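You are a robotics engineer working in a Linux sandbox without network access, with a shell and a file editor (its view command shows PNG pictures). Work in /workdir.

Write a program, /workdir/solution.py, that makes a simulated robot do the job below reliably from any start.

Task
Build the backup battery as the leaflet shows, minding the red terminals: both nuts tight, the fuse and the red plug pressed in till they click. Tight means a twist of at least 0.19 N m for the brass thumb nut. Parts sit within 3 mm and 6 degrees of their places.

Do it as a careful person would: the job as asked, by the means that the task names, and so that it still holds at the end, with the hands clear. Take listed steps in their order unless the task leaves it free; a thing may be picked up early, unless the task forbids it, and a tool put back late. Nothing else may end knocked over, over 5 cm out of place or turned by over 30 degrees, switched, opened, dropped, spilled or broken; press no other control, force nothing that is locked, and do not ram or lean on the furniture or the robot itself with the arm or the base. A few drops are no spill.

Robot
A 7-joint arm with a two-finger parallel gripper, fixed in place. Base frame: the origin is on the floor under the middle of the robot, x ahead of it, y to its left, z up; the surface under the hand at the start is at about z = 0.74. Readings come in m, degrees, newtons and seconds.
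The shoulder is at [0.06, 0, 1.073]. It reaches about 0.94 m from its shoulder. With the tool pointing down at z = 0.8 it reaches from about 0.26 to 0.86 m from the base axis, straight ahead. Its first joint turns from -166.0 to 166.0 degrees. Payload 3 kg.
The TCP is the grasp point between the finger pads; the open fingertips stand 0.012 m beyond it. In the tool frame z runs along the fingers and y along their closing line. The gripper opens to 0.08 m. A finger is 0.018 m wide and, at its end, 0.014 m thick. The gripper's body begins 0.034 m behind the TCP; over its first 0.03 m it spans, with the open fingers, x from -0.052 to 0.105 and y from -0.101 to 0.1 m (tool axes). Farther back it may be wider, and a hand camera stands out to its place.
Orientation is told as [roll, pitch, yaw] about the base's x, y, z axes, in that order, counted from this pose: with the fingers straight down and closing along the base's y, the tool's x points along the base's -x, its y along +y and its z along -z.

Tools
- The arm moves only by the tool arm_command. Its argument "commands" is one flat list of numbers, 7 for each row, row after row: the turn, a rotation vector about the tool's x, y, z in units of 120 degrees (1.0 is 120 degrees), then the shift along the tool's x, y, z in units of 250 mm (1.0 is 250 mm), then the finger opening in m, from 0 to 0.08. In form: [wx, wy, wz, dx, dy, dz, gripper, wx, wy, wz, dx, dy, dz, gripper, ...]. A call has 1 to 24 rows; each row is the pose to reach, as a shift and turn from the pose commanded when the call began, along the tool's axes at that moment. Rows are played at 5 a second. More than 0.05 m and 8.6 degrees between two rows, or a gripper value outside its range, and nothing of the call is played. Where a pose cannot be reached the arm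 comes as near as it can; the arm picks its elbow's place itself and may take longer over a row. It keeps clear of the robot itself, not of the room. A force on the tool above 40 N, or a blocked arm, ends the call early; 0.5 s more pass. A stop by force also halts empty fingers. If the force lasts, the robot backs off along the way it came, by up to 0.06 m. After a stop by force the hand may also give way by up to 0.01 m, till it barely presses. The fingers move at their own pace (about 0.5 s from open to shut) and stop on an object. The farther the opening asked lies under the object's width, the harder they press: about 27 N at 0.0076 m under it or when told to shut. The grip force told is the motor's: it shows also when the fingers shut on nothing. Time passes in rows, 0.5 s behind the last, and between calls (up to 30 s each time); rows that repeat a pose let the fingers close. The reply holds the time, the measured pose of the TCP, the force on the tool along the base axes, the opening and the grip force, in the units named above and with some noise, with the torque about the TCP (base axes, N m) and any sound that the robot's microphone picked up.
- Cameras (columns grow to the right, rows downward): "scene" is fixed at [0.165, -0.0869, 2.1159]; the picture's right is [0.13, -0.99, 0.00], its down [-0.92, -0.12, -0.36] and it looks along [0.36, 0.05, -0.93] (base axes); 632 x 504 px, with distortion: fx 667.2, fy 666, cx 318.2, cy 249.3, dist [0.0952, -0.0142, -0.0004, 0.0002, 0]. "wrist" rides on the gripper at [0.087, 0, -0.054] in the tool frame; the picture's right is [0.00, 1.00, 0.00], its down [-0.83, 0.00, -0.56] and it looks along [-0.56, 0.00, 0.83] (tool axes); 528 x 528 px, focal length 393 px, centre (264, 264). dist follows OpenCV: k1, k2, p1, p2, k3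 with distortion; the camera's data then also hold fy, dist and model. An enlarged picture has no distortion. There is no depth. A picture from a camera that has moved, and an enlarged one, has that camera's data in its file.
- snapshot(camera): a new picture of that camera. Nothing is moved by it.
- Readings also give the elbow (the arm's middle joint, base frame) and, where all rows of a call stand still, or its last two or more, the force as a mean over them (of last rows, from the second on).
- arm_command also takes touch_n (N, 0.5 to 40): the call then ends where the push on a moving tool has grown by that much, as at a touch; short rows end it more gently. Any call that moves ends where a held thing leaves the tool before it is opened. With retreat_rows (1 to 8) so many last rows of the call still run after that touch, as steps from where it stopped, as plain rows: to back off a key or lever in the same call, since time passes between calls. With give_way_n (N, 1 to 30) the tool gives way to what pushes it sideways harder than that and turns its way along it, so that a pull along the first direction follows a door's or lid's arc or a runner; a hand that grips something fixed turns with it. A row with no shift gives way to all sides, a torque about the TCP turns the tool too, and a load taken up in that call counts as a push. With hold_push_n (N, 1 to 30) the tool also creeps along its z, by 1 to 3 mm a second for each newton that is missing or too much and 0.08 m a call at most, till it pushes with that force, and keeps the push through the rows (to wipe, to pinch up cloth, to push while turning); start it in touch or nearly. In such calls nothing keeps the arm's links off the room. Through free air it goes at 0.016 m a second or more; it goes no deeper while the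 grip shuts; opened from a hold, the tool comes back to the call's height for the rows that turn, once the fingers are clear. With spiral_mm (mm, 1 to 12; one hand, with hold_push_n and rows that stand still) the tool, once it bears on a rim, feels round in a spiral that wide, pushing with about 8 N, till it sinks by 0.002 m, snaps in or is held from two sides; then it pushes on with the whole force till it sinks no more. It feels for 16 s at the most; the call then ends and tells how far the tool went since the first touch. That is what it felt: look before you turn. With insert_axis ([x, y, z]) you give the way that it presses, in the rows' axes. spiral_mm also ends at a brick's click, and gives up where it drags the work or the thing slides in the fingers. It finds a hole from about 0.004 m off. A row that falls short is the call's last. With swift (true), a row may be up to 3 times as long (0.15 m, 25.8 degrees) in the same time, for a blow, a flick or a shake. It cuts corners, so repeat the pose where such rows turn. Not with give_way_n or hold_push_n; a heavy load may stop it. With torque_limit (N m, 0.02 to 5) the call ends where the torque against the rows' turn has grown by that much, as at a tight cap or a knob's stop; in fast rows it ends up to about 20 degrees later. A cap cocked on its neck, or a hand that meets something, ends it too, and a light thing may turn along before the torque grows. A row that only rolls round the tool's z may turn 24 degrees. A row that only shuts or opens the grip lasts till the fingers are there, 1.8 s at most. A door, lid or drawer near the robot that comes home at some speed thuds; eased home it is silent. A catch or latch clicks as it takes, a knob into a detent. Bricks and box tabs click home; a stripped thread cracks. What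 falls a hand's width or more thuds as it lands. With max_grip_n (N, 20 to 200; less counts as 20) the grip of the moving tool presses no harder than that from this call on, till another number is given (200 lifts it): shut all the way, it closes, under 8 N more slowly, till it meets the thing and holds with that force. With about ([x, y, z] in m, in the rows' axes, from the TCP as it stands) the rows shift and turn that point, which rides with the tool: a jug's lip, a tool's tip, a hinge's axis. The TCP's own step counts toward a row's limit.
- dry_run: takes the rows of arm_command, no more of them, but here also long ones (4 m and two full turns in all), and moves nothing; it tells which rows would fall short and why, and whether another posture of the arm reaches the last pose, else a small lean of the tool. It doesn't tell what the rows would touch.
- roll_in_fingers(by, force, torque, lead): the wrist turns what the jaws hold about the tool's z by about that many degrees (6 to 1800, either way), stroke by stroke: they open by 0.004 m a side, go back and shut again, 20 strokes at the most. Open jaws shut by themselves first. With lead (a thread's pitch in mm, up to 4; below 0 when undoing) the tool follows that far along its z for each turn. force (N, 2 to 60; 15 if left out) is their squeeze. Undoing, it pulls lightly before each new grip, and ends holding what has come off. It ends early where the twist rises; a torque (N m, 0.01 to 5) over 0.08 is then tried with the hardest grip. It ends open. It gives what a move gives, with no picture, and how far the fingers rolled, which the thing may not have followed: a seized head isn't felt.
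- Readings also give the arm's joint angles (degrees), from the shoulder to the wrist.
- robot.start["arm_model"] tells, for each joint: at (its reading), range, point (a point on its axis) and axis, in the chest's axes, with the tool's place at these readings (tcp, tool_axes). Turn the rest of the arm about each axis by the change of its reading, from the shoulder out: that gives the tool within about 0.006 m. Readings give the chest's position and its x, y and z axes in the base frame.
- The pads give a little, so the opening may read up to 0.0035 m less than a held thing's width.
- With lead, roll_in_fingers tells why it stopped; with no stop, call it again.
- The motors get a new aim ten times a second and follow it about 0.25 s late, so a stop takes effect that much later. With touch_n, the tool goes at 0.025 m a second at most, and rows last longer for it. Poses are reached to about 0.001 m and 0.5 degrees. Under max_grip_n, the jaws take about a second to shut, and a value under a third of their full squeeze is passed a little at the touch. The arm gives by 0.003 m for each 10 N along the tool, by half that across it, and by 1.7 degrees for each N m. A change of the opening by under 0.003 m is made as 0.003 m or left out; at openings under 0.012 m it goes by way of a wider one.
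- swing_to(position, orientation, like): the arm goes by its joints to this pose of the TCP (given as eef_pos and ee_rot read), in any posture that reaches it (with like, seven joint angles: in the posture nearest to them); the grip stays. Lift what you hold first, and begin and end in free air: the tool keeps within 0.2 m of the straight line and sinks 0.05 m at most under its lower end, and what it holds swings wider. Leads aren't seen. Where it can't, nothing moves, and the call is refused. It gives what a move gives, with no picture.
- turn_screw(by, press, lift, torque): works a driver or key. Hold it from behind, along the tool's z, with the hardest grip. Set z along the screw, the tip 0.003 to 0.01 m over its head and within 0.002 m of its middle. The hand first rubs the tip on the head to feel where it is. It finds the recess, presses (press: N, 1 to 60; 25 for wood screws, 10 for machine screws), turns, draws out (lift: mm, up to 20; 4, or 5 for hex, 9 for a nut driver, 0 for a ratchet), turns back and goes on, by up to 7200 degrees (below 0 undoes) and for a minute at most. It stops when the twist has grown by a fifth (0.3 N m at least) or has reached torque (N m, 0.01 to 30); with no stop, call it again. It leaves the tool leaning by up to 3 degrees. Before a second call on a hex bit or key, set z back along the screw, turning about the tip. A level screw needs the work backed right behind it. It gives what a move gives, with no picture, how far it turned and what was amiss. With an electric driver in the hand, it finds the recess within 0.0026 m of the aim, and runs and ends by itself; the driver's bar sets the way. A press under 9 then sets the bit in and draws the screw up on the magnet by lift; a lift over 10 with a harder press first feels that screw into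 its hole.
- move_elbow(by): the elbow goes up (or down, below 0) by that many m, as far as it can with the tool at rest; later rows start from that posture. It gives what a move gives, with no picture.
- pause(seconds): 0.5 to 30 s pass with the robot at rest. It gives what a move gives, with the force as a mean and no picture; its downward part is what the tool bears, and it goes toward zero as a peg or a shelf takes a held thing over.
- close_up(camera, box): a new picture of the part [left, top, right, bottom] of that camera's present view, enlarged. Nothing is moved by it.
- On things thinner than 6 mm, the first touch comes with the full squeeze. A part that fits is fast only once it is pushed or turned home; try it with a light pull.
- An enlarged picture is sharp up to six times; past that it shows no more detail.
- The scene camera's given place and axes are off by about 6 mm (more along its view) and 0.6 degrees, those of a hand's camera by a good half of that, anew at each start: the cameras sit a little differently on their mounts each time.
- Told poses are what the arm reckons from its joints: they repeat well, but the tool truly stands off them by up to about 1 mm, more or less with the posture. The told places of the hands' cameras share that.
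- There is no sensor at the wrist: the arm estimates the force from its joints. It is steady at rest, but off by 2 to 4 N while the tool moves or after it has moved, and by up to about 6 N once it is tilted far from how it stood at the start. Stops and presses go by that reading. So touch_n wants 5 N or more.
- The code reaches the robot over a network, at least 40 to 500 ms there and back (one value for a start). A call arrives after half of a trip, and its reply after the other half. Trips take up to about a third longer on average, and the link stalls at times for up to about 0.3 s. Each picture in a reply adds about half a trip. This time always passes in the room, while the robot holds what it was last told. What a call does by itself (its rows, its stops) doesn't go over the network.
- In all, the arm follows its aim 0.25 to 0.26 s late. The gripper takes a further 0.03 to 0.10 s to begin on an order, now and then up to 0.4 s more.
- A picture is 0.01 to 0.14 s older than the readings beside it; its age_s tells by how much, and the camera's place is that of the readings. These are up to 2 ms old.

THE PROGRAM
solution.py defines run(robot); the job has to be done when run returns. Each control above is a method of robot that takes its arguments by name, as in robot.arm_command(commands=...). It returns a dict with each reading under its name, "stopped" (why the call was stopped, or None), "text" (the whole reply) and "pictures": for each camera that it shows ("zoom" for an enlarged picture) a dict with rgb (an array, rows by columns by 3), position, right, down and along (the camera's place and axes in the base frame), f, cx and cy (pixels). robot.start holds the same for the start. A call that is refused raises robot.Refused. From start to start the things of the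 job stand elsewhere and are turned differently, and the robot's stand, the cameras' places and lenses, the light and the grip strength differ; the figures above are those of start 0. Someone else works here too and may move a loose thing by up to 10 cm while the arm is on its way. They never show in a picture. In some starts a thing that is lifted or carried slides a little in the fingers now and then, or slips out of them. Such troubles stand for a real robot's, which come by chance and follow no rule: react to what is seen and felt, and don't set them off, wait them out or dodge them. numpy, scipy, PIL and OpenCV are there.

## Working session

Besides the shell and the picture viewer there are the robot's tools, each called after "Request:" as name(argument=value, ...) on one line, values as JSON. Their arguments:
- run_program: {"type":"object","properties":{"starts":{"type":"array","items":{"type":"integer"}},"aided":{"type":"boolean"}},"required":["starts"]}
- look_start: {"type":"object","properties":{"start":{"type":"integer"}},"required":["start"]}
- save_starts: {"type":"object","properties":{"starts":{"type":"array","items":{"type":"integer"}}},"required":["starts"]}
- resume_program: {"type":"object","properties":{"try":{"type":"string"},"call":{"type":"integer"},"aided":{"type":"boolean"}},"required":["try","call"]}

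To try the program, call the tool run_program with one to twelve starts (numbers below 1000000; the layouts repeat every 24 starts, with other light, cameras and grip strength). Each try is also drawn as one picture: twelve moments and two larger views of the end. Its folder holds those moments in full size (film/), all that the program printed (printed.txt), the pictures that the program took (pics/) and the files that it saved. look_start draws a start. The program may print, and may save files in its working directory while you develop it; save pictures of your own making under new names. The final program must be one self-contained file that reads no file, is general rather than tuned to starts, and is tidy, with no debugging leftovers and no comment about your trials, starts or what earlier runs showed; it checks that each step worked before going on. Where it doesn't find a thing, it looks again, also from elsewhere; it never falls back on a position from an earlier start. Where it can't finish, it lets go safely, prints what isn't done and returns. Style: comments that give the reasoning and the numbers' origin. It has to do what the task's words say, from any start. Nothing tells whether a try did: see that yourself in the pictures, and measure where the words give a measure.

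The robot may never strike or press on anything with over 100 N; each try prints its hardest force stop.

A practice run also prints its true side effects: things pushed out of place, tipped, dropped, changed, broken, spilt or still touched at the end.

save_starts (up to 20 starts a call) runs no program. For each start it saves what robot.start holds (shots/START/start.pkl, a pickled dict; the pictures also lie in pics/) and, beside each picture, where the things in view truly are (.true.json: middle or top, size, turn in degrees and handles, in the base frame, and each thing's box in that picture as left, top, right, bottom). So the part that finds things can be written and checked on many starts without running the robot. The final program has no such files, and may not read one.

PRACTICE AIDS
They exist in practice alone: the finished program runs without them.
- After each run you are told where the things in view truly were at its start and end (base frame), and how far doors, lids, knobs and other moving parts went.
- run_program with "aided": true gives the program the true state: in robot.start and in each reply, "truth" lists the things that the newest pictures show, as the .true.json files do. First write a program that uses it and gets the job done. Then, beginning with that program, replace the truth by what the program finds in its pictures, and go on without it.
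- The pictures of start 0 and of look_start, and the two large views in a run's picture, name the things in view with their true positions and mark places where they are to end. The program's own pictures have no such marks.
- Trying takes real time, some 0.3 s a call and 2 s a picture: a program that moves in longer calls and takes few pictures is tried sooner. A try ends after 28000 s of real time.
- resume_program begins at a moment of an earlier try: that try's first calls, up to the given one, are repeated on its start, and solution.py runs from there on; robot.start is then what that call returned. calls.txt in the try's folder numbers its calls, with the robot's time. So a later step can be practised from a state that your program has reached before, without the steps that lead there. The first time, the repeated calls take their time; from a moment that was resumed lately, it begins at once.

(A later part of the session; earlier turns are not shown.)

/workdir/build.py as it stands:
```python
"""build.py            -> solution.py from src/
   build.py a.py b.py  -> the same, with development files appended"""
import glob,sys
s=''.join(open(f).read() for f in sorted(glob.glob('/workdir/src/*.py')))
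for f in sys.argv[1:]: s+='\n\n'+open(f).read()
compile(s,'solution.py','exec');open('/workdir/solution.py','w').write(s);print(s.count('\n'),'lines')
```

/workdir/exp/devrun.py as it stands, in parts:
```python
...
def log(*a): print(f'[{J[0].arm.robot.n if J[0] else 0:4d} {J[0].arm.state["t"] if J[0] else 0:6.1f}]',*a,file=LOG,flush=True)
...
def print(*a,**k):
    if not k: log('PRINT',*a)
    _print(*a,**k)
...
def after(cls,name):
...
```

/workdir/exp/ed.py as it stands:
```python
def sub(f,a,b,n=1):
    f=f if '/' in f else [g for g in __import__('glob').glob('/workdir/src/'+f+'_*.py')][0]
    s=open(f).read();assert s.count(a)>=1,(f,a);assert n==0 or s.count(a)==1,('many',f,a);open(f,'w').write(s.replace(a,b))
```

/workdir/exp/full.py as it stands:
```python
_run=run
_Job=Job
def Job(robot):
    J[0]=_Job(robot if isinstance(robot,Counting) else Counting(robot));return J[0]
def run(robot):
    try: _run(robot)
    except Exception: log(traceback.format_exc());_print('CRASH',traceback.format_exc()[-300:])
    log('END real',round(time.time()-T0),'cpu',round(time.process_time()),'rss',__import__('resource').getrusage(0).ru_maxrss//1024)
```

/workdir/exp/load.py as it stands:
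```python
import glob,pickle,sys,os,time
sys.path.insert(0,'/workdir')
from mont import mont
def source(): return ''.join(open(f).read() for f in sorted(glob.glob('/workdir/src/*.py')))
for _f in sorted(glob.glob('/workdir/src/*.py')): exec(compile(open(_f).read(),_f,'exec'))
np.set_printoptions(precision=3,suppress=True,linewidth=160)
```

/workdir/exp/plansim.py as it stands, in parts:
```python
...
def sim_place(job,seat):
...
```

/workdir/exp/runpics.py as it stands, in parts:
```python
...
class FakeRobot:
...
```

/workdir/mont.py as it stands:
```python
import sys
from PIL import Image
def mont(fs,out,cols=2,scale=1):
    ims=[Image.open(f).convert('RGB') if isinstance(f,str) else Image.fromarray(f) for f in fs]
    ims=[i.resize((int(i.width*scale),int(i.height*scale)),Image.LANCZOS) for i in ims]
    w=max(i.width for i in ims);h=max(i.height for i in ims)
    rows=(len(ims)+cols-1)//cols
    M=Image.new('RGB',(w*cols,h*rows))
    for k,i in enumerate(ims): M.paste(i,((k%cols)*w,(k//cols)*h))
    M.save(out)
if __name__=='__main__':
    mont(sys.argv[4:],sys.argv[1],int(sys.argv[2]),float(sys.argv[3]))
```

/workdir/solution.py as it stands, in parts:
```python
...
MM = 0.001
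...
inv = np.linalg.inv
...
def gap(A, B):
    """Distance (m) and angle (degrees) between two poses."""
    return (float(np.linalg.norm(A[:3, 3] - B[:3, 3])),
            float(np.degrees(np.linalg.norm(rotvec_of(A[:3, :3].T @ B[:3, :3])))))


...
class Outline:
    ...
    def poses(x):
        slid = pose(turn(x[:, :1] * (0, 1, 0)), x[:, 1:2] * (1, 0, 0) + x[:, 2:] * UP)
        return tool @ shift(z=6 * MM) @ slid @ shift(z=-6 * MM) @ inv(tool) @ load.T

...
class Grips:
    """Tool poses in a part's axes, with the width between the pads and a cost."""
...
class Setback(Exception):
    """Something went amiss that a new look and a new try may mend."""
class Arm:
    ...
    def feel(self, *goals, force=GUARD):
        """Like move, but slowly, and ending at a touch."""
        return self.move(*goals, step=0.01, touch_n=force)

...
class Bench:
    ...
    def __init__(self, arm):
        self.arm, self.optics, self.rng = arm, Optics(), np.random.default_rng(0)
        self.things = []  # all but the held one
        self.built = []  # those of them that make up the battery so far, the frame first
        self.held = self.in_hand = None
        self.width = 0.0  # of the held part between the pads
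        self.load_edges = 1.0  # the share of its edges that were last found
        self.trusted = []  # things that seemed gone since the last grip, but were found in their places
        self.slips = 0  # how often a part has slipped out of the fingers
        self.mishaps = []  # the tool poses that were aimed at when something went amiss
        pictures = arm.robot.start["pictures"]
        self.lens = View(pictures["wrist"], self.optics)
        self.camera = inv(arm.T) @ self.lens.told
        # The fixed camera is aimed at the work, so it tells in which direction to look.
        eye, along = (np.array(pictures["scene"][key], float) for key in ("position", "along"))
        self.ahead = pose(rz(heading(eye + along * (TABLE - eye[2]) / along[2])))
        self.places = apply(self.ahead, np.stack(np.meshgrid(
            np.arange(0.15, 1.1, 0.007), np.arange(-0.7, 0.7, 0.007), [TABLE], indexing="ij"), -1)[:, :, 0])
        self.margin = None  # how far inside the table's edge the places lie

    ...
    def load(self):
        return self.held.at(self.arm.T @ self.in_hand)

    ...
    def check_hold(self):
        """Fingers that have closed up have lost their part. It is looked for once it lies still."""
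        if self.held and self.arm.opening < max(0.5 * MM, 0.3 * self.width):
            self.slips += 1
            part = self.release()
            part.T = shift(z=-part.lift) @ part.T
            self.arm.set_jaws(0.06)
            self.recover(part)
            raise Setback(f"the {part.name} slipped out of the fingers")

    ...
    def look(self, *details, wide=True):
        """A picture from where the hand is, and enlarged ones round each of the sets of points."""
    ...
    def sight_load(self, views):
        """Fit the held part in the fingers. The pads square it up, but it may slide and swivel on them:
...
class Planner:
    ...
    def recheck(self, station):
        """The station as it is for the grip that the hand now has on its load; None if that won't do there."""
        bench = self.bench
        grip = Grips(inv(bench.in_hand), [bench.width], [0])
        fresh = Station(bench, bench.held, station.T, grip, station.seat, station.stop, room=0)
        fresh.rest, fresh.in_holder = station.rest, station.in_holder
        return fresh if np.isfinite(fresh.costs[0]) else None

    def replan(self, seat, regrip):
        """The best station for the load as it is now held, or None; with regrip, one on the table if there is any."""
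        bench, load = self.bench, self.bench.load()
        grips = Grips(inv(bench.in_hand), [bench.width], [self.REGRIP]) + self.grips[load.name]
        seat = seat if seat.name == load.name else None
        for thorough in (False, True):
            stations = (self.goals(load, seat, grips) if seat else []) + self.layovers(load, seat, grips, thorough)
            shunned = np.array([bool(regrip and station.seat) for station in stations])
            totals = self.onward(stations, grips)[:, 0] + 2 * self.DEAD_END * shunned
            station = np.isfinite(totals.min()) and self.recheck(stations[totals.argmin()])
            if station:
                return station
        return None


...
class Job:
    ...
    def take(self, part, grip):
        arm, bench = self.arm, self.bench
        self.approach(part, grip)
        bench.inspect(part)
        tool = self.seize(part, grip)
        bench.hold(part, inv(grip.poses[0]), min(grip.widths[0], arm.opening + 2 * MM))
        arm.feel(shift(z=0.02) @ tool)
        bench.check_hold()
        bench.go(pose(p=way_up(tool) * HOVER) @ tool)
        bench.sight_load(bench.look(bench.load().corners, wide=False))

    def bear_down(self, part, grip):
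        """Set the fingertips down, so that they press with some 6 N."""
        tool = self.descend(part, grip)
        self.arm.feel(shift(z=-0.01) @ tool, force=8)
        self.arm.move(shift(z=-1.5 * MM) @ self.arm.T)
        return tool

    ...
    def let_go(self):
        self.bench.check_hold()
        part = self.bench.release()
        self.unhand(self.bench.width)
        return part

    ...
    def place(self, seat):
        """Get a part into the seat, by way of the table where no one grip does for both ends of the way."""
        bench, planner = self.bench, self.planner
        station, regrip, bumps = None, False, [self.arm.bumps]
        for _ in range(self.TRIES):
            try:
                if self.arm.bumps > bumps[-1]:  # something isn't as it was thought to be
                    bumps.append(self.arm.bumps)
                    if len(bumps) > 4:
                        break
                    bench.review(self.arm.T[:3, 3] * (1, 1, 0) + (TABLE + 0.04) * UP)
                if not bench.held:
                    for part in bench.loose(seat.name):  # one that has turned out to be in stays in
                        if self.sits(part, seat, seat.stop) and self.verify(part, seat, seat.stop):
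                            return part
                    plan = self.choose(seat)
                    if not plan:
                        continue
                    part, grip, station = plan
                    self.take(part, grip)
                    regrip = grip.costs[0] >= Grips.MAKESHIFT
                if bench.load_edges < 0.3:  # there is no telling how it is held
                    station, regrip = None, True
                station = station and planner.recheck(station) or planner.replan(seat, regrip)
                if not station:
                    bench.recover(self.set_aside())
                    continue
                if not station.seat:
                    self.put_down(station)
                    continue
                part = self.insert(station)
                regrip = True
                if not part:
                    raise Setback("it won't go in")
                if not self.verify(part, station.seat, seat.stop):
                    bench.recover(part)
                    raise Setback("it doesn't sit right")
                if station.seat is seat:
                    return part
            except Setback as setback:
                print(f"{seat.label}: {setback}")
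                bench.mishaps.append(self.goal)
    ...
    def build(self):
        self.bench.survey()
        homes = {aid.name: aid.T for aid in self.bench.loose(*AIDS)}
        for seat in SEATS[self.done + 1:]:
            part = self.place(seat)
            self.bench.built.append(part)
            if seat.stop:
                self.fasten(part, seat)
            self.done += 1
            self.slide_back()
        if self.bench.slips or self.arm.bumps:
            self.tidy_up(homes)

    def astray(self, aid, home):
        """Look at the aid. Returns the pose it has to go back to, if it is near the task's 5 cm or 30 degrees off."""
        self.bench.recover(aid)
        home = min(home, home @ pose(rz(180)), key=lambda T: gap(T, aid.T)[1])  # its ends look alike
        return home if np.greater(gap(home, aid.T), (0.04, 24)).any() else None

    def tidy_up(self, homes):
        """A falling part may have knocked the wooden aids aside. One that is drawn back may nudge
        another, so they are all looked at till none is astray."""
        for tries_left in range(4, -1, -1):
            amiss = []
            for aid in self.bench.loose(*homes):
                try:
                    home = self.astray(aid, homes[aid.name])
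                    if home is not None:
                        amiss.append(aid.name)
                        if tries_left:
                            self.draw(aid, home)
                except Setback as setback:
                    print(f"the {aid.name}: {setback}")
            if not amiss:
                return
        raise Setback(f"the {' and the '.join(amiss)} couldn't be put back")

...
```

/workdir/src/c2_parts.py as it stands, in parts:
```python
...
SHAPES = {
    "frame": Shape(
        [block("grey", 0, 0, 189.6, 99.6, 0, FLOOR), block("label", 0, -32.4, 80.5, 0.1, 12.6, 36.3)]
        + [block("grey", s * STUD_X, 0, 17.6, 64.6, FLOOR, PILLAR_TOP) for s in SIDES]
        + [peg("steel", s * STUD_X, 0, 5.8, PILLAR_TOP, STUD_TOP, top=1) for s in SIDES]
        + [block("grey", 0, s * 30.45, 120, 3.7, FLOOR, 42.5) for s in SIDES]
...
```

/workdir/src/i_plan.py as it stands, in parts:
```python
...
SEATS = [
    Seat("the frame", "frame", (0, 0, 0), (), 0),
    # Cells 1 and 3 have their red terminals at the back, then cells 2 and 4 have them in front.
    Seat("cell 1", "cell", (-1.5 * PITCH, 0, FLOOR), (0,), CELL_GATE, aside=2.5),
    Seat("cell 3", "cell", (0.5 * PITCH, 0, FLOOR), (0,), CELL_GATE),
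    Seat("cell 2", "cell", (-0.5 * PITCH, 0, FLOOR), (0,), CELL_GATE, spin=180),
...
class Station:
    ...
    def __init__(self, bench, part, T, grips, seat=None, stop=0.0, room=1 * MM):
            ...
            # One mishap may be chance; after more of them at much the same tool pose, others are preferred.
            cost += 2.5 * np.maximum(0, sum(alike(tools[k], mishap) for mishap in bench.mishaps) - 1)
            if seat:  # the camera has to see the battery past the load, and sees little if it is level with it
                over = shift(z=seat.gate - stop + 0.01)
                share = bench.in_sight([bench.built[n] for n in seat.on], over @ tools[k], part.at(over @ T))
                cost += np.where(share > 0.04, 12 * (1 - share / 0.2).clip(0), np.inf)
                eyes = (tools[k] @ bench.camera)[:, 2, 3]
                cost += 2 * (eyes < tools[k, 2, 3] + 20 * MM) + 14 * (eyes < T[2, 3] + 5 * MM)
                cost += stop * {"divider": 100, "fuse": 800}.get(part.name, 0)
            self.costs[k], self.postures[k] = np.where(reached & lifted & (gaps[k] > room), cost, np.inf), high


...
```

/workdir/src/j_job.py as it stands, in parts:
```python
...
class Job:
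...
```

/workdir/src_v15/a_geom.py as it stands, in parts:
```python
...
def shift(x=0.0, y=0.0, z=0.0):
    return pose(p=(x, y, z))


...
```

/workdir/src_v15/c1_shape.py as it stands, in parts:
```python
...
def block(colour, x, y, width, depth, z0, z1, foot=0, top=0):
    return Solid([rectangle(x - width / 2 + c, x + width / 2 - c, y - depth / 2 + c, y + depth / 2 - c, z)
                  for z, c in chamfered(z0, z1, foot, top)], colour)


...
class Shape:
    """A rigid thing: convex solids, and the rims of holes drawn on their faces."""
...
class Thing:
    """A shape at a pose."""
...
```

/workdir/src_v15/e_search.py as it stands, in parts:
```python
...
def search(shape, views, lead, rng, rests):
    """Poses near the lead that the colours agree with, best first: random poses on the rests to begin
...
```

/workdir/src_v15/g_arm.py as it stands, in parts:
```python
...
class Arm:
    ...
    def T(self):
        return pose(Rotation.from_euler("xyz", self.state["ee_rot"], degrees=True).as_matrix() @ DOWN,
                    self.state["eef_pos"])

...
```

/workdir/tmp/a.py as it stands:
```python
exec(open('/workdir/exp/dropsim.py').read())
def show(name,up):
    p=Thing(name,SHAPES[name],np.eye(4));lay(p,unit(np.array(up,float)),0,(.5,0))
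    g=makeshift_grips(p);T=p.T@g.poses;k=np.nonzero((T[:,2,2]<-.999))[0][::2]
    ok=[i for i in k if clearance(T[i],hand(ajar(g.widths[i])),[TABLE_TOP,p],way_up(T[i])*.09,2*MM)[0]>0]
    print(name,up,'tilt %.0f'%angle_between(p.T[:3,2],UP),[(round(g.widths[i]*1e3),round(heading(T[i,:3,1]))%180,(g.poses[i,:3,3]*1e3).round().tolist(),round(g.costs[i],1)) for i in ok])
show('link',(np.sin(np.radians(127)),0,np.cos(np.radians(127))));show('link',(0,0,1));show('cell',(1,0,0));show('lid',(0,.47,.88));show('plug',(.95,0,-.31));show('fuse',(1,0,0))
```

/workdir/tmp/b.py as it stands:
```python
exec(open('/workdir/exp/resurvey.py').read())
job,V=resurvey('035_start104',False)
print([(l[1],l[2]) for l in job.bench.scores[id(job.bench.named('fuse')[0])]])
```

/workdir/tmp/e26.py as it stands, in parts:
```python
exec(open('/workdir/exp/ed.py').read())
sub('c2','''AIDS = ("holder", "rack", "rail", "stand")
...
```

```bash
cd /workdir; cat > tmp/e27.py <<'EOF'
exec(open('/workdir/exp/ed.py').read())
sub('h','''        self.slips = 0  # how often a part has slipped out of the fingers
''','')
sub('h','''            self.slips += 1
''','')
sub('j','''        if self.bench.slips or self.arm.bumps:
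            self.tidy_up(homes)
''','''        self.tidy_up(homes)
''')
sub('j','''        """A falling part may have knocked the wooden aids aside. One that is drawn back may nudge
        another, so they are all looked at till none is astray."""''','''        """The wooden aids are light: a part that falls, or is taken off one, may push it aside. One that
        is drawn back may nudge another, so they are all looked at till none is astray."""''')
sub('j','''        bench.sight_load(bench.look(bench.load().corners, wide=False))

    def bear_down''','''        bench.sight_load(bench.look(bench.load().corners, wide=False))
        slid, swivel = gap(inv(bench.in_hand), grip.poses[0])
        if slid > 13 * MM and swivel < 12:  # the 18 mm pads have next to no hold left, so it isn't carried off
            arm.feel(part.T @ inv(bench.in_hand))
            self.let_go()
            raise Setback(f"the {part.name} has slid almost out of the fingers")

    def bear_down''')
sub('j','''        station, regrip, bumps = None, False, [self.arm.bumps]''','''        station, doubts, bumps = None, 0, [self.arm.bumps]''')
sub('j','''                    regrip = grip.costs[0] >= Grips.MAKESHIFT
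''','''                    doubts = int(grip.costs[0] >= Grips.MAKESHIFT)
''')
sub('j','''                    station, regrip = None, True
                station = station and planner.recheck(station) or planner.replan(seat, regrip)''','''                    station, doubts = None, doubts + 1
                station = station and planner.recheck(station) or planner.replan(seat, doubts)''')
sub('j','''                regrip = True
                if not part:
''','''                doubts += 1
                if not part:
                    bench.mishaps.append(self.goal)  # after so many aims it counts twice
''')
sub('i','''    def replan(self, seat, regrip):
        """The best station for the load as it is now held, or None; with regrip, one on the table if there is any."""''','''    def replan(self, seat, doubts):
        """The best station for the load as it is now held, or None. After one doubt about the grip, a
        station on the table is preferred; after more, nothing else will do."""''')
sub('i','''        seat = seat if seat.name == load.name else None
        for thorough''','''        seat = seat if seat.name == load.name and doubts < 2 else None
        for thorough''')
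sub('i','bool(regrip and station.seat)','bool(doubts and station.seat)')
EOF
python3 tmp/e27.py; grep -n "regrip" src/*.py; python3 build.py; awk 'length>120' solution.py; python3 -m pyflakes solution.py 2>&1 | head; grep -n "slips" exp/*.py | head
```

```text
2656 lines
python3.13: No module named pyflakes
exp/e21.py:4:        A part that slips from the hovering hand may tumble 0.2 m, so the table's edge counts till 0.25 m off."""''')
exp/e23.py:41:sub('h','''        self.mishaps = []''','''        self.slips = 0  # how often a part has slipped out of the fingers
exp/e23.py:45:''','''            self.slips += 1
exp/e23.py:71:        if self.bench.slips or self.arm.bumps:
exp/tidytest.py:17:    job.bench.slips=1;_build(job)
```

```bash
cd /workdir; cat > tmp/s3.py <<'EOF'
import glob,re,numpy as np,collections
R=collections.defaultdict(list)
for f in sorted(glob.glob('/workdir/runs/0*/log.txt')):
    run=f.split('/')[3]
    if run<'036': continue
    L=open(f).read().split('\n')
    for i,l in enumerate(L):
        m=re.search(r'\] plan the (fuse|plug) at .* w ([\d.]+) tcp \[(.*?)\] lean (\d+)>(\d+) seat',l)
        if not m: continue
        n=0;res='?'
        for x in L[i+1:]:
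            if '  battery' in x: n+=1
            if 'VERIFY' in x: res='ok' if 'True' in x else 'BAD';break
            if "won't go in" in x: res='WONT';break
            if '] plan ' in x: res='other';break
        R[m[1]].append((int(m[5]),round(float(m[2])),res,n,run[:3]+'/'+run[9:]))
for k,v in R.items():
    print(k)
    for lo,hi in((0,30),(30,50),(50,65),(65,90)):
        w=[x for x in v if lo<=x[0]<hi];print(' ',lo,hi,len(w),collections.Counter(x[2] for x in w),'sights',np.bincount([x[3] for x in w if x[2]=='ok']),[x for x in w if x[2] in('WONT','BAD')])
EOF
python3 tmp/s3.py; grep -h "PRINT" runs/0[4-5]*/log.txt | sed -E 's/.*PRINT //; s/[0-9.]+ m/X m/; s/^(the )?(left|right|middle|rear)? ?(front )?//; s/cell [1-4]/cell/' | sort | uniq -c | sort -rn | head -40
```

```text
fuse
  0 30 32 Counter({'ok': 29, 'WONT': 2, 'other': 1}) sights [ 0  0  0 23  4  1  0  0  1] [(24, 29, 'WONT', 7, '037/17'), (24, 29, 'WONT', 9, '038/123')]
  30 50 6 Counter({'ok': 5, 'WONT': 1}) sights [0 0 0 5] [(48, 29, 'WONT', 9, '052/69')]
  50 65 0 Counter() sights [] []
  65 90 13 Counter({'ok': 8, 'BAD': 3, 'WONT': 1, 'other': 1}) sights [0 0 0 8] [(72, 29, 'BAD', 5, '039/21'), (66, 29, 'BAD', 5, '040/100'), (72, 29, 'WONT', 9, '052/69'), (72, 29, 'BAD', 5, '052/77')]
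plug
  0 30 22 Counter({'ok': 21, 'other': 1}) sights [ 0  0  0 21] []
  30 50 0 Counter() sights [] []
  50 65 0 Counter() sights [] []
  65 90 29 Counter({'ok': 24, 'other': 4, 'BAD': 1}) sights [ 0  0  0 24] [(78, 30, 'BAD', 5, '040/100')]
     31 The battery is built.
     24 lid: the hand has no room
      9 fuse: it won't go in
      8 holder: the hand has no room
      7 cell: the cell slipped out of the fingers
      6 lid: no place to look from
      5 fuse: it doesn't sit right
      5 divider: the divider lies otherwise than it seemed
      4 nut: the nut slipped out of the fingers
      4 link: the link slipped out of the fingers
      4 link: the link seems to have been moved
      4 link: the link isn't where it was
      4 divider: the divider slipped out of the fingers
      4 cell: a fuse lies X m from where it was
      3 nut: the nut seems to have been moved
      3 nut: the nut lies otherwise than it seemed
      3 nut: the nut isn't where it was
      3 lid: the lid slipped out of the fingers
      3 divider: the divider has shifted in the fingers
      3 divider: a divider lies X m from where it was
      3 Given up: the holder couldn't be put back.
      2 plug: the plug slipped out of the fingers
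      2 fuse: a holder lies X m from where it was
      2 divider: the divider can't be made out from there
      2 divider: a fuse lies X m from where it was
      2 cell: the arm fell short
      2 cell: a divider lies X m from where it was
      1 plug: the plug lies otherwise than it seemed
      1 plug: the plug has shifted in the fingers
      1 plug: it doesn't sit right
      1 nut: the nut can't be made out from there
      1 nut: it won't go in
      1 nut: a nut is nowhere to be seen
      1 nut: a fuse lies X m from where it was
      1 link: the link has shifted in the fingers
      1 link: the grip on the link failed
      1 fuse: the fuse slipped out of the fingers
      1 fuse: the fuse lies otherwise than it seemed
      1 fuse: the fuse has shifted in the fingers
      1 fuse: it won't go into the holder
```

```bash
cd /workdir; cat > tmp/s4.py <<'EOF'
import glob,re
for f in sorted(glob.glob('/workdir/runs/0*/log.txt')):
    run=f.split('/')[3]
    if run<'036': continue
    o=[]
    for l in open(f):
        m=re.search(r'\] plan the fuse at \[(.*?)\] w ([\d.]+) .* lean (\d+)>(\d+) (seat|slot|table \[.*?\])',l)
        if m: o.append(f"{m[3]}>{m[4]}{'S' if m[5]=='seat' else 'H' if m[5]=='slot' else 't' if m[5].split()[-1].startswith('0.74') else 'top'}")
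        m=re.search(r'PRINT the fuse: (.*)',l)
        if m: o.append('!'+' '.join(m[1].split()[-3:]))
    if o: print(run[:3]+'/'+run[9:],' '.join(o)[:170])
EOF
python3 tmp/s4.py
```

```text
037/13 18>18top 60>30S
037/14 3>6top 66>24S
037/15 12>78S
037/16 48>42S
037/17 6>6top 66>24S !won't go in 0>0S
038/106 12>78S
038/123 6>6top 66>24S !won't go in 0>0S
038/18 30>60H !than it seemed 15>15top 66>24S
038/19 12>78S
038/20 30>60H 12>12S
038/36 30>30top 60>30S
039/130 24>66S
039/147 6>6top 66>24S
039/21 12>12t 18>72S !doesn't sit right 11>12S
039/22 24>66H !of the fingers 24>66H 0>0S
039/23 6>6top 66>24S !where it was 66>24S
039/60 15>15t 54>36S
040/100 24>66S !doesn't sit right 17>6S
040/48 24>66S
040/50 42>40H !into the holder !in the fingers 0>0S
040/53 12>78S
040/54 18>18top 66>24S
040/97 30>60H 0>0S
043/131 30>60H 0>0S
043/56 15>15top 66>24S
043/57 0>0top 66>24S
043/61 12>12top 66>24S
043/79 15>15top 66>24S
045/12 !won't go in
045/24 !doesn't sit right
045/28 !doesn't sit right
047/63 12>78S
047/64 48>42S
047/65 6>6top !where it was 66>24S
047/66 30>60H !than it seemed 15>15top 66>24S
049/67 30>60H 0>0S
049/68 30>60H 12>12S
049/70 24>66H 0>0S
049/71 6>6top 66>24S
049/72 24>66S
049/86 0>0top 66>24S
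052/67 30>60H 0>0S
052/69 12>12t 18>72S !where it was !won't go in !won't go in !won't go in !won't go in !won't go in !won't go in !won't go in !doesn't sit right 28>48S !won't go in 0>0S
052/71 6>6top 66>24S
052/77 17>72S !of the fingers 18>72S !doesn't sit right 30>18S
```

```bash
cd /workdir; cat exp/plansim.py | head -50; ls runs/*/cp_13.pkl | wc -l
```

```text
exec(open('/workdir/exp/load.py').read());exec(open('/workdir/exp/runpics.py').read());exec(open('/workdir/exp/dev.py').read())
def sim_job(S):
    c=pickle.load(open(f'/workdir/tmp/cp_{S}.pkl' if S!='0' else '/workdir/runs/026_start0/cp_0.pkl','rb'));job=Job(FakeRobot(c['start']));b=job.bench;b.margin=c['margin']
    b.things=[Thing(n,SHAPES.get(n) or Shape([block("table",0,29,s[0]/MM,60,0,305)]),T) for n,T,s,v in c['things']];b.built=b.named('frame')
    b.travel=lambda T,q:None
    for n in b.named('nut'): n.T=n.T@pose(rz(heading((UP if abs(n.T[2,2])<.9 else n.middle*(1,1,0))@n.T[:3,:3])-90))
    return job
def sim_place(job,seat):
    b=job.bench;out=''
    if seat.name=='lid':
        P=job.planner
        def slide(g,way):
            nonlocal out
            way=way*.93;b.shift_battery(shift(*way)@b.built[0].T);job.slid+=way;out+=f' AHEAD {(way*1e3).round()}'
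        job.slide=slide;b.recover=lambda p:None
        for _ in range(5):
            r=job.look_ahead()
            if r: out+=f' FETCH {r[0].name} {r[0].middle.round(2)}';r[0].T=r[2].rest.T
        left=P.barred(b.loose('nut','fuse','plug'))
        if left: out+=' barred '+str([p.name for p in left])
    for k in range(8):
        parts=[p for p in b.named(seat.name) if p not in b.built]
        try:
            r=job.planner.plan(parts,seat)
            if not r:
                r=job.planner.clearing(parts,seat)
                if r: out+=' CLEAR '+r[0].name
            if not r and job.planner.seat_open(parts[0],seat):
                t=time.time();push=job.planner.shoving(parts)
                if push:
                    p,g,way=push;out+=f' SHOVE {(way*1e3).round()} lean{angle_between((p.T@g.poses[0])[:3,2],-UP):.0f} {time.time()-t:.0f}s';p.T=shift(*way)@p.T;continue
            if not r:
                t=time.time();g,way=need(job.planner.make_room(lambda:job.planner.workable(parts,seat) and job.planner.plan(parts,seat)));b.shift_battery(shift(*way)@b.built[0].T);job.slid+=way
                out+=f' SLIDE {(way*1e3).round()} z{g.poses[0][2,3]*1e3:.0f} lean{angle_between(g.poses[0][:3,2],-UP):.0f} {time.time()-t:.0f}s';continue
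            part,g,st=r
        except Setback as e: out+=f' !!{e} {[p.middle.round(2) for p in parts]}';break
        A=part.T@g.poses[0];B=st.T@g.poses[0]
        out+=' %.0f>%.0f'%(angle_between(A[:3,2],-UP),angle_between(B[:3,2],-UP))
        part.T=st.T
        if st.rest is not st: out+=('slot' if st.in_holder else 'tip')+'%.0f'%gap(st.T,st.rest.T)[1];part.T=st.rest.T
        if g.costs[0]>=8: out+='M'
        if not st.seat: out+='[%.0f]'%angle_between(part.T[:3,2],UP)
        out+='S' if st.seat and st.seat is not seat else 'H' if not st.seat and part.lift>.01 else ''
        if st.seat and seat.name=='fuse' and st.stop: out+='(loose)'
        if st.stop>seat.stop: out+='(drop %.0f)'%(st.stop*1e3)
        if st.seat is seat: break
    else: out+=' !!loop'
    part=part if not '!!' in out else parts[0]
    part.T=nearest_twin(seat.name,seat_pose(seat,b.built),part.T);b.built.append(part)
    try:
63
```

```bash
cd /workdir; cat exp/load.py; cat > exp/fusesim.py <<'EOF'
exec(open('/workdir/exp/plansim.py').read())
import glob,shutil
by={}
for f in sorted(glob.glob('/workdir/runs/*/cp_13.pkl')):
    run=f.split('/')[3];lay=int(run.split('start')[1])%24
    if run>'036' and run[:3] not in('045','046'): by[lay]=f
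for lay in sorted(by)[int(sys.argv[1])::2]:
    c=pickle.load(open(by[lay],'rb'));job=Job(FakeRobot(c['start']));b=job.bench;b.margin=c['margin']
    b.things=[Thing(n,SHAPES.get(n) or Shape([block("table",0,29,s[0]/MM,60,0,305)]),T) for n,T,s,v in c['things']];b.built=[b.things[k] for k in c['built']];b.travel=lambda T,q:None
    t=time.time();print(lay,sim_place(job,SEATS[14]),'%.0fs'%(time.time()-t),flush=True)
EOF
sed -n 50,60p exp/plansim.py
python3 - <<'EOF'
exec(open('/workdir/exp/ed.py').read())
sub('i','''                cost += stop * {"divider": 100, "fuse": 800}.get(part.name, 0)
''','''                cost += stop * {"divider": 100, "fuse": 800}.get(part.name, 0)
                cost += 7 * (part.name == "fuse") * (lean > 60)  # its blade is hidden then, and it tends to topple
''')
EOF
python3 build.py; (OMP_NUM_THREADS=1 python3 exp/fusesim.py 0 > tmp/f0.txt 2>&1 & OMP_NUM_THREADS=1 python3 exp/fusesim.py 1 > tmp/f1.txt 2>&1; wait); sort -n tmp/f0.txt tmp/f1.txt
```

```text
import glob,pickle,sys,os,time
sys.path.insert(0,'/workdir')
from mont import mont
def source(): return ''.join(open(f).read() for f in sorted(glob.glob('/workdir/src/*.py')))
for _f in sorted(glob.glob('/workdir/src/*.py')): exec(compile(open(_f).read(),_f,'exec'))
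np.set_printoptions(precision=3,suppress=True,linewidth=160)
    try:
        if seat.stop and not job.planner.stance(seat):
            g,way=need(job.planner.make_room(lambda:job.planner.stance(seat)));b.shift_battery(shift(*way)@b.built[0].T);job.slid+=way;out+=f' STANCESLIDE {(way*1e3).round()}'
    except Setback as e: out+=f' !!{e}'
    if np.linalg.norm(job.slid)>.04:
        if job.planner.slide_grip(-job.slid): b.shift_battery(shift(*-job.slid)@b.built[0].T);job.slid*=0;out+=' BACK'
        else: out+=' !!noback'
    return out
def need(r):
    if not r: raise Setback('no room')
    return r
2657 lines
0  30>60(loose) 5s
1  30>60slot0[0] 0>0 4s
2  42>40slot8[0] 0>0 5s
3  6>6[90]H 66>24 6s
4  30>60(loose) 3s
5  17>56slot16[0] 0>0 5s
6  18>18[90]H 66>24 5s
7  15>15M[90]H 66>24 11s
8  15>15M[90]H 66>24 12s
9  0>0[90]H 66>24 4s
10  48>42 5s
11  30>60slot0[0] 0>0 4s
12  15>15M[90] 48>42 19s
13  12>12[90]H 66>24 4s
14  0>0[90]H 66>24 6s
15  48>42 4s
16  48>42 3s
17  6>6[90]H 66>24 5s
18  30>60slot0[0] 0>0 5s
19  30>60slot0[0] 0>0 4s
20  30>60slot0[0] 12>12 3s
21  12>12[90] 30>60(loose) 9s
22  24>66slot0[0] 0>0 3s
23  6>6[90]H 66>24 5s
```

```bash
cd /workdir; sed -i 's/(part.name == "fuse") \* (lean > 60)/(part.name == "fuse") * (lean > 50)/' src/i_plan.py; (OMP_NUM_THREADS=1 python3 exp/fusesim.py 0 > tmp/f0.txt 2>&1 & OMP_NUM_THREADS=1 python3 exp/fusesim.py 1 > tmp/f1.txt 2>&1; wait); sort -n tmp/f0.txt tmp/f1.txt
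```

```text
0  24>58slot8[0] 0>0 5s
1  30>60slot0[0] 0>0 4s
2  42>40slot8[0] 0>0 5s
3  6>6[90]H 66>24 6s
4  30>52slot8[0] 0>0 3s
5  17>56slot16[0] 0>0 5s
6  18>18[90]H 66>24 5s
7  15>15M[90]H 66>24 10s
8  15>15M[90]H 66>24 10s
9  0>0[90]H 66>24 4s
10  48>42 4s
11  30>60slot0[0] 0>0 3s
12  15>15M[90] 48>42 16s
13  12>12[90]H 66>24 4s
14  0>0[90]H 66>24 5s
15  48>42 3s
16  48>42 3s
17  6>6[90]H 66>24 4s
18  30>60slot0[0] 0>0 4s
19  30>60slot0[0] 0>0 3s
20  30>60slot0[0] 12>12 3s
21  12>12[90] 30>52slot8[0] 6>6 9s
22  24>66slot0[0] 0>0 4s
23  6>6[90]H 66>24 4s
```

```bash
cd /workdir; cat > exp/highgrip.py <<'EOF'
_seize=Job.seize;HIGH={'cell':[21,0,16],'divider':[17,0,15,0,16]}
def seize(job,part,grip):
    up=HIGH[part.name].pop(0) if HIGH.get(part.name) and part.T[2,2]>.98 else 0
    if up: log('HIGH GRIP',part.name,up);grip=Grips(shift(z=up*MM)@grip.poses[0],grip.widths,grip.costs)
    return _seize(job,part,grip)
Job.seize=seize
@after(Job,'draw')
def _(s,aid,goal):
    log('DRAW',aid.name,gap(aid.T,goal));yield
@after(Job,'astray')
def _(s,aid,home):
    yield
    log('  ASTRAY?',aid.name,'vs home %.3f %.0f'%gap(home,aid.T))
EOF
cp -r src src_v16; python3 build.py exp/devrun.py exp/hooks.py exp/highgrip.py exp/full.py
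```

```text
2830 lines
```

Request:
run_program(starts=[96,124,125,117,98,121], aided=true)

```text
start 96: the program ran to its end; ended at 2006 s after 1323 calls; force stops 0; side effects: none; picture: runs/053_start96/film.png
truly, at the start (base frame, m): battery frame middle [0.643, -0.114, 0.821], turned -88.0 degrees; blue battery cell middle [0.621, 0.326, 0.79], turned -75.0 degrees; blue battery cell middle [0.581, 0.108, 0.79], turned 83.0 degrees; blue battery cell middle [0.762, 0.168, 0.79], turned -168.0 degrees; blue battery cell middle [0.578, 0.268, 0.79], turned 90.0 degrees; green cell divider middle [0.669, 0.164, 0.796], turned -85.0 degrees; orange cell link middle [0.48, -0.413, 0.753], turned -170.0 degrees; green cell divider middle [0.673, 0.121, 0.796], turned -85.0 degrees; orange cell link middle [0.74, -0.192, 0.753], turned -6.0 degrees; green cell divider middle [0.676, 0.084, 0.796], turned -85.0 degrees; orange cell link middle [0.756, -0.143, 0.753], turned -152.0 degrees; black battery lid middle [0.878, -0.243, 0.764], turned -4.0 degrees; brass thumb nut middle [0.59, 0.016, 0.748], turned -86.0 degrees; brass thumb nut middle [0.556, -0.122, 0.748], turned -64.0 degrees; yellow fuse middle [0.641, 0.019, 0.744], turned -65.0 degrees; red isolator plug middle [0.461, -0.355, 0.749], turned 105.0 degrees
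truly, at the end (base frame, m): battery frame middle [0.644, -0.113, 0.821], turned -89.0 degrees; blue battery cell middle [0.644, -0.098, 0.799], turned 91.0 degrees; blue battery cell middle [0.645, -0.129, 0.799], turned -89.0 degrees; blue battery cell middle [0.645, -0.159, 0.799], turned 91.0 degrees; black battery lid middle [0.645, -0.114, 0.878], turned -89.0 degrees; brass thumb nut middle [0.642, -0.044, 0.893], turned -143.0 degrees; brass thumb nut middle [0.645, -0.182, 0.893], turned 29.0 degrees; yellow fuse middle [0.645, -0.078, 0.903], turned 91.0 degrees; red isolator plug middle [0.646, -0.15, 0.906], turned 91.0 degrees; fuse block middle [0.615, -0.37, 0.748], turned -91.0 degrees; link board middle [0.58, -0.26, 0.747], turned -90.0 degrees; lid rest middle [0.715, -0.325, 0.756], turned -90.0 degrees
cell 1: the cell slipped out of the fingers
cell 3: the cell has slid almost out of the fingers
the left divider: the divider has slid almost out of the fingers
the middle divider: the divider slipped out of the fingers
the left front link: the link slipped out of the fingers
the right front link: the link seems to have been moved
the right front link: the link isn't where it was
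the plug: the plug has shifted in the fingers
the plug: it won't go in
The battery is built.

start 124: the program ran to its end; ended at 1903 s after 1258 calls; force stops 0; side effects: none; picture: runs/053_start124/film.png
truly, at the start (base frame, m): battery frame middle [0.498, 0.542, 0.821], turned -44.0 degrees; blue battery cell middle [0.356, 0.394, 0.79], turned -126.0 degrees; blue battery cell middle [0.153, 0.753, 0.79], turned 150.0 degrees; blue battery cell middle [0.222, 0.571, 0.79], turned 114.0 degrees; blue battery cell middle [0.316, 0.533, 0.79], turned 93.0 degrees; green cell divider middle [0.354, 0.756, 0.796], turned -30.0 degrees; orange cell link middle [0.517, 0.322, 0.753], turned 94.0 degrees; green cell divider middle [0.391, 0.735, 0.796], turned -30.0 degrees; orange cell link middle [0.795, 0.298, 0.753], turned 120.0 degrees; green cell divider middle [0.424, 0.717, 0.796], turned -30.0 degrees; orange cell link middle [0.705, 0.316, 0.769], turned -34.0 degrees; black battery lid middle [0.562, 0.64, 0.764], turned -61.0 degrees; brass thumb nut middle [0.672, 0.521, 0.748], turned 108.0 degrees; brass thumb nut middle [0.595, 0.237, 0.748], turned -84.0 degrees; yellow fuse middle [0.811, 0.222, 0.744], turned 16.0 degrees; red isolator plug middle [0.376, 0.464, 0.749], turned -83.0 degrees
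truly, at the end (base frame, m): battery frame middle [0.495, 0.54, 0.821], turned -45.0 degrees; blue battery cell middle [0.462, 0.571, 0.799], turned -45.0 degrees; blue battery cell middle [0.528, 0.507, 0.799], turned 135.0 degrees; blue battery cell middle [0.484, 0.55, 0.799], turned 135.0 degrees; blue battery cell middle [0.506, 0.529, 0.799], turned -44.0 degrees; black battery lid middle [0.496, 0.539, 0.878], turned -45.0 degrees; brass thumb nut middle [0.544, 0.491, 0.893], turned -149.0 degrees; brass thumb nut middle [0.446, 0.588, 0.893], turned -29.0 degrees; yellow fuse middle [0.471, 0.565, 0.904], turned 134.0 degrees; red isolator plug middle [0.521, 0.513, 0.906], turned -45.0 degrees; fuse block middle [0.685, 0.305, 0.748], turned -37.0 degrees; lid rest middle [0.735, 0.417, 0.756], turned -45.0 degrees; link board middle [0.573, 0.381, 0.747], turned -57.0 degrees
cell 1: the cell has slid almost out of the fingers
cell 1: the cell slipped out of the fingers
cell 1: the cell has slid almost out of the fingers
cell 3: the arm fell short
cell 4: the cell lies otherwise than it seemed
the left divider: the divider has slid almost out of the fingers
the middle divider: the divider has slid almost out of the fingers
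the right divider: the divider has slid almost out of the fingers
the right nut: the nut slipped out of the fingers
the right nut: the nut slipped out of the fingers
The battery is built.

start 125: the program ran to its end; ended at 1564 s after 1180 calls; force stops 0; side effects: none; picture: runs/053_start125/film.png
truly, at the start (base frame, m): battery frame middle [0.475, 0.504, 0.821], turned -43.0 degrees; blue battery cell middle [0.247, 0.384, 0.79], turned 19.0 degrees; blue battery cell middle [0.389, 0.734, 0.79], turned 46.0 degrees; blue battery cell middle [0.398, 0.421, 0.79], turned 133.0 degrees; blue battery cell middle [0.16, 0.586, 0.79], turned 86.0 degrees; green cell divider middle [0.232, 0.642, 0.796], turned -17.0 degrees; orange cell link middle [0.26, 0.482, 0.753], turned 87.0 degrees; green cell divider middle [0.272, 0.63, 0.796], turned -17.0 degrees; orange cell link middle [0.565, 0.155, 0.753], turned -180.0 degrees; green cell divider middle [0.308, 0.619, 0.796], turned -17.0 degrees; orange cell link middle [0.711, 0.204, 0.753], turned -55.0 degrees; black battery lid middle [0.569, 0.625, 0.764], turned 126.0 degrees; brass thumb nut middle [0.364, 0.353, 0.748], turned 139.0 degrees; brass thumb nut middle [0.655, 0.123, 0.748], turned -122.0 degrees; yellow fuse middle [0.52, 0.234, 0.744], turned -110.0 degrees; red isolator plug middle [0.427, 0.352, 0.749], turned -121.0 degrees
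truly, at the end (base frame, m): battery frame middle [0.476, 0.505, 0.821], turned -45.0 degrees; blue battery cell middle [0.465, 0.517, 0.799], turned 135.0 degrees; blue battery cell middle [0.509, 0.473, 0.799], turned 135.0 degrees; blue battery cell middle [0.487, 0.495, 0.799], turned -45.0 degrees; blue battery cell middle [0.444, 0.538, 0.799], turned -45.0 degrees; black battery lid middle [0.477, 0.506, 0.878], turned -45.0 degrees; brass thumb nut middle [0.525, 0.457, 0.893], turned -150.0 degrees; brass thumb nut middle [0.427, 0.554, 0.893], turned -61.0 degrees; yellow fuse middle [0.452, 0.532, 0.903], turned 136.0 degrees; red isolator plug middle [0.503, 0.48, 0.906], turned -45.0 degrees; fuse block middle [0.662, 0.28, 0.748], turned -45.0 degrees; link board middle [0.559, 0.332, 0.747], turned -45.0 degrees; lid rest middle [0.7, 0.382, 0.756], turned -45.0 degrees
cell 1: the cell has slid almost out of the fingers
cell 3: the cell has slid almost out of the fingers
the left divider: the divider has slid almost out of the fingers
the left divider: the divider isn't where it was
the middle divider: the battery isn't where it was
the right divider: the divider isn't where it was
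the right divider: the divider lies otherwise than it seemed
the left front link: the link seems to have been moved
the left front link: the link isn't where it was
the fuse: it won't go into the holder
the fuse: it won't go into the holder
The battery is built.

start 117: the program ran to its end; ended at 1665 s after 1215 calls; force stops 0; side effects: none; picture: runs/053_start117/film.png
truly, at the start (base frame, m): battery frame middle [0.6, 0.496, 0.821], turned -46.0 degrees; blue battery cell middle [0.475, 0.422, 0.79], turned 161.0 degrees; blue battery cell middle [0.394, 0.443, 0.79], turned 27.0 degrees; blue battery cell middle [0.363, 0.716, 0.79], turned -160.0 degrees; blue battery cell middle [0.307, 0.649, 0.79], turned 52.0 degrees; green cell divider middle [0.463, 0.685, 0.796], turned -62.0 degrees; orange cell link middle [0.852, 0.316, 0.763], turned -98.0 degrees; green cell divider middle [0.483, 0.647, 0.796], turned -62.0 degrees; orange cell link middle [0.771, 0.359, 0.759], turned -123.0 degrees; green cell divider middle [0.5, 0.614, 0.796], turned -62.0 degrees; orange cell link middle [0.63, 0.253, 0.753], turned -115.0 degrees; black battery lid middle [0.822, 0.488, 0.781], turned 152.0 degrees; brass thumb nut middle [0.609, 0.324, 0.748], turned -118.0 degrees; brass thumb nut middle [0.788, 0.16, 0.748], turned -89.0 degrees; yellow fuse middle [0.565, 0.362, 0.744], turned -175.0 degrees; red isolator plug middle [0.629, 0.177, 0.749], turned -140.0 degrees
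truly, at the end (base frame, m): battery frame middle [0.601, 0.499, 0.821], turned -48.0 degrees; blue battery cell middle [0.632, 0.465, 0.799], turned 132.0 degrees; blue battery cell middle [0.611, 0.488, 0.799], turned -48.0 degrees; blue battery cell middle [0.591, 0.511, 0.799], turned 131.0 degrees; blue battery cell middle [0.571, 0.534, 0.799], turned -49.0 degrees; black battery lid middle [0.602, 0.5, 0.878], turned -48.0 degrees; brass thumb nut middle [0.555, 0.551, 0.893], turned -114.0 degrees; brass thumb nut middle [0.647, 0.448, 0.893], turned -21.0 degrees; yellow fuse middle [0.578, 0.527, 0.903], turned -48.0 degrees; red isolator plug middle [0.625, 0.473, 0.906], turned -49.0 degrees; link board middle [0.734, 0.355, 0.747], turned -45.0 degrees; fuse block middle [0.836, 0.284, 0.748], turned -22.0 degrees; lid rest middle [0.861, 0.415, 0.756], turned -40.0 degrees
cell 1: the cell has slid almost out of the fingers
cell 3: the cell has slid almost out of the fingers
the left divider: the divider has slid almost out of the fingers
the left divider: the divider lies otherwise than it seemed
the middle divider: the divider lies otherwise than it seemed
the right divider: the grip on the divider failed
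the left nut: a nut lies 0.004 m from where it was
The battery is built.

start 98: the program ran to its end; ended at 1464 s after 1091 calls; force stops 0; side effects: none; picture: runs/053_start98/film.png
truly, at the start (base frame, m): battery frame middle [0.645, -0.022, 0.821], turned -77.0 degrees; blue battery cell middle [0.42, 0.315, 0.79], turned 7.0 degrees; blue battery cell middle [0.571, 0.252, 0.79], turned 2.0 degrees; blue battery cell middle [0.76, 0.183, 0.79], turned -144.0 degrees; blue battery cell middle [0.758, 0.028, 0.79], turned -159.0 degrees; green cell divider middle [0.641, 0.229, 0.796], turned -80.0 degrees; orange cell link middle [0.512, 0.078, 0.753], turned -39.0 degrees; green cell divider middle [0.648, 0.187, 0.796], turned -80.0 degrees; orange cell link middle [0.438, -0.056, 0.753], turned -98.0 degrees; green cell divider middle [0.655, 0.15, 0.796], turned -80.0 degrees; orange cell link middle [0.458, -0.374, 0.753], turned -161.0 degrees; black battery lid middle [0.799, -0.205, 0.764], turned -96.0 degrees; brass thumb nut middle [0.473, -0.283, 0.748], turned -80.0 degrees; brass thumb nut middle [0.526, -0.024, 0.748], turned -142.0 degrees; yellow fuse middle [0.496, -0.414, 0.744], turned 173.0 degrees; red isolator plug middle [0.614, -0.425, 0.749], turned 93.0 degrees
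truly, at the end (base frame, m): battery frame middle [0.64, -0.022, 0.821], turned -77.0 degrees; blue battery cell middle [0.63, 0.022, 0.799], turned -77.0 degrees; blue battery cell middle [0.65, -0.067, 0.799], turned 103.0 degrees; blue battery cell middle [0.637, -0.007, 0.799], turned 103.0 degrees; blue battery cell middle [0.644, -0.037, 0.799], turned -77.0 degrees; orange cell link middle [0.629, -0.057, 0.853], turned -78.0 degrees; orange cell link middle [0.615, 0.003, 0.853], turned -77.0 degrees; black battery lid middle [0.64, -0.023, 0.878], turned -77.0 degrees; brass thumb nut middle [0.656, -0.089, 0.893], turned 44.0 degrees; brass thumb nut middle [0.625, 0.045, 0.893], turned -47.0 degrees; yellow fuse middle [0.633, 0.012, 0.903], turned 102.0 degrees; red isolator plug middle [0.648, -0.058, 0.906], turned -77.0 degrees; fuse block middle [0.614, -0.32, 0.748], turned -91.0 degrees; lid rest middle [0.715, -0.275, 0.756], turned -90.0 degrees; link board middle [0.58, -0.21, 0.747], turned -90.0 degrees
cell 1: the cell has slid almost out of the fingers
cell 3: the cell has slid almost out of the fingers
the left divider: the divider lies otherwise than it seemed
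the left divider: the divider has slid almost out of the fingers
the middle divider: the divider has slid almost out of the fingers
the right divider: the divider isn't where it was
the right divider: the divider has slid almost out of the fingers
the plug: the plug slipped out of the fingers
The battery is built.

start 121: the program ran to its end; ended at 1674 s after 1210 calls; force stops 0; side effects: none; picture: runs/053_start121/film.png
truly, at the start (base frame, m): battery frame middle [0.543, 0.305, 0.821], turned 49.0 degrees; blue battery cell middle [0.392, 0.396, 0.79], turned 62.0 degrees; blue battery cell middle [0.572, 0.547, 0.79], turned -58.0 degrees; blue battery cell middle [0.719, 0.402, 0.79], turned -12.0 degrees; blue battery cell middle [0.551, 0.68, 0.79], turned 51.0 degrees; green cell divider middle [0.701, 0.562, 0.796], turned -93.0 degrees; orange cell link middle [0.585, -0.095, 0.753], turned 99.0 degrees; green cell divider middle [0.699, 0.519, 0.796], turned -93.0 degrees; orange cell link middle [0.603, 0.133, 0.767], turned 87.0 degrees; green cell divider middle [0.697, 0.482, 0.796], turned -93.0 degrees; orange cell link middle [0.792, 0.124, 0.753], turned -2.0 degrees; black battery lid middle [0.701, 0.212, 0.777], turned -91.0 degrees; brass thumb nut middle [0.785, 0.228, 0.748], turned 16.0 degrees; brass thumb nut middle [0.604, -0.072, 0.748], turned 120.0 degrees; yellow fuse middle [0.695, -0.109, 0.744], turned 157.0 degrees; red isolator plug middle [0.845, 0.106, 0.749], turned -178.0 degrees
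truly, at the end (base frame, m): battery frame middle [0.542, 0.306, 0.821], turned 49.0 degrees; blue battery cell middle [0.512, 0.272, 0.799], turned 49.0 degrees; blue battery cell middle [0.552, 0.318, 0.799], turned 49.0 degrees; blue battery cell middle [0.573, 0.341, 0.799], turned -131.0 degrees; blue battery cell middle [0.532, 0.295, 0.799], turned -131.0 degrees; green cell divider middle [0.563, 0.329, 0.813], turned 49.0 degrees; orange cell link middle [0.576, 0.317, 0.853], turned -131.0 degrees; green cell divider middle [0.542, 0.307, 0.813], turned -131.0 degrees; orange cell link middle [0.529, 0.318, 0.853], turned -131.0 degrees; green cell divider middle [0.522, 0.283, 0.813], turned -131.0 degrees; orange cell link middle [0.536, 0.271, 0.853], turned 49.0 degrees; black battery lid middle [0.543, 0.307, 0.878], turned 49.0 degrees; brass thumb nut middle [0.497, 0.255, 0.893], turned -108.0 degrees; brass thumb nut middle [0.587, 0.358, 0.893], turned 107.0 degrees; yellow fuse middle [0.52, 0.279, 0.903], turned 48.0 degrees; red isolator plug middle [0.567, 0.334, 0.906], turned -131.0 degrees
cell 1: the cell slipped out of the fingers
cell 3: the cell has slid almost out of the fingers
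cell 2: the cell slipped out of the fingers
cell 2: a link lies 0.019 m from where it was
the left divider: the divider has slid almost out of the fingers
the left divider: a rail lies 0.024 m from where it was
the middle divider: the grip on the divider failed
the right divider: the divider has slid almost out of the fingers
the right divider: a lid lies 0.038 m from where it was
the right divider: no free way
The battery is built.
```

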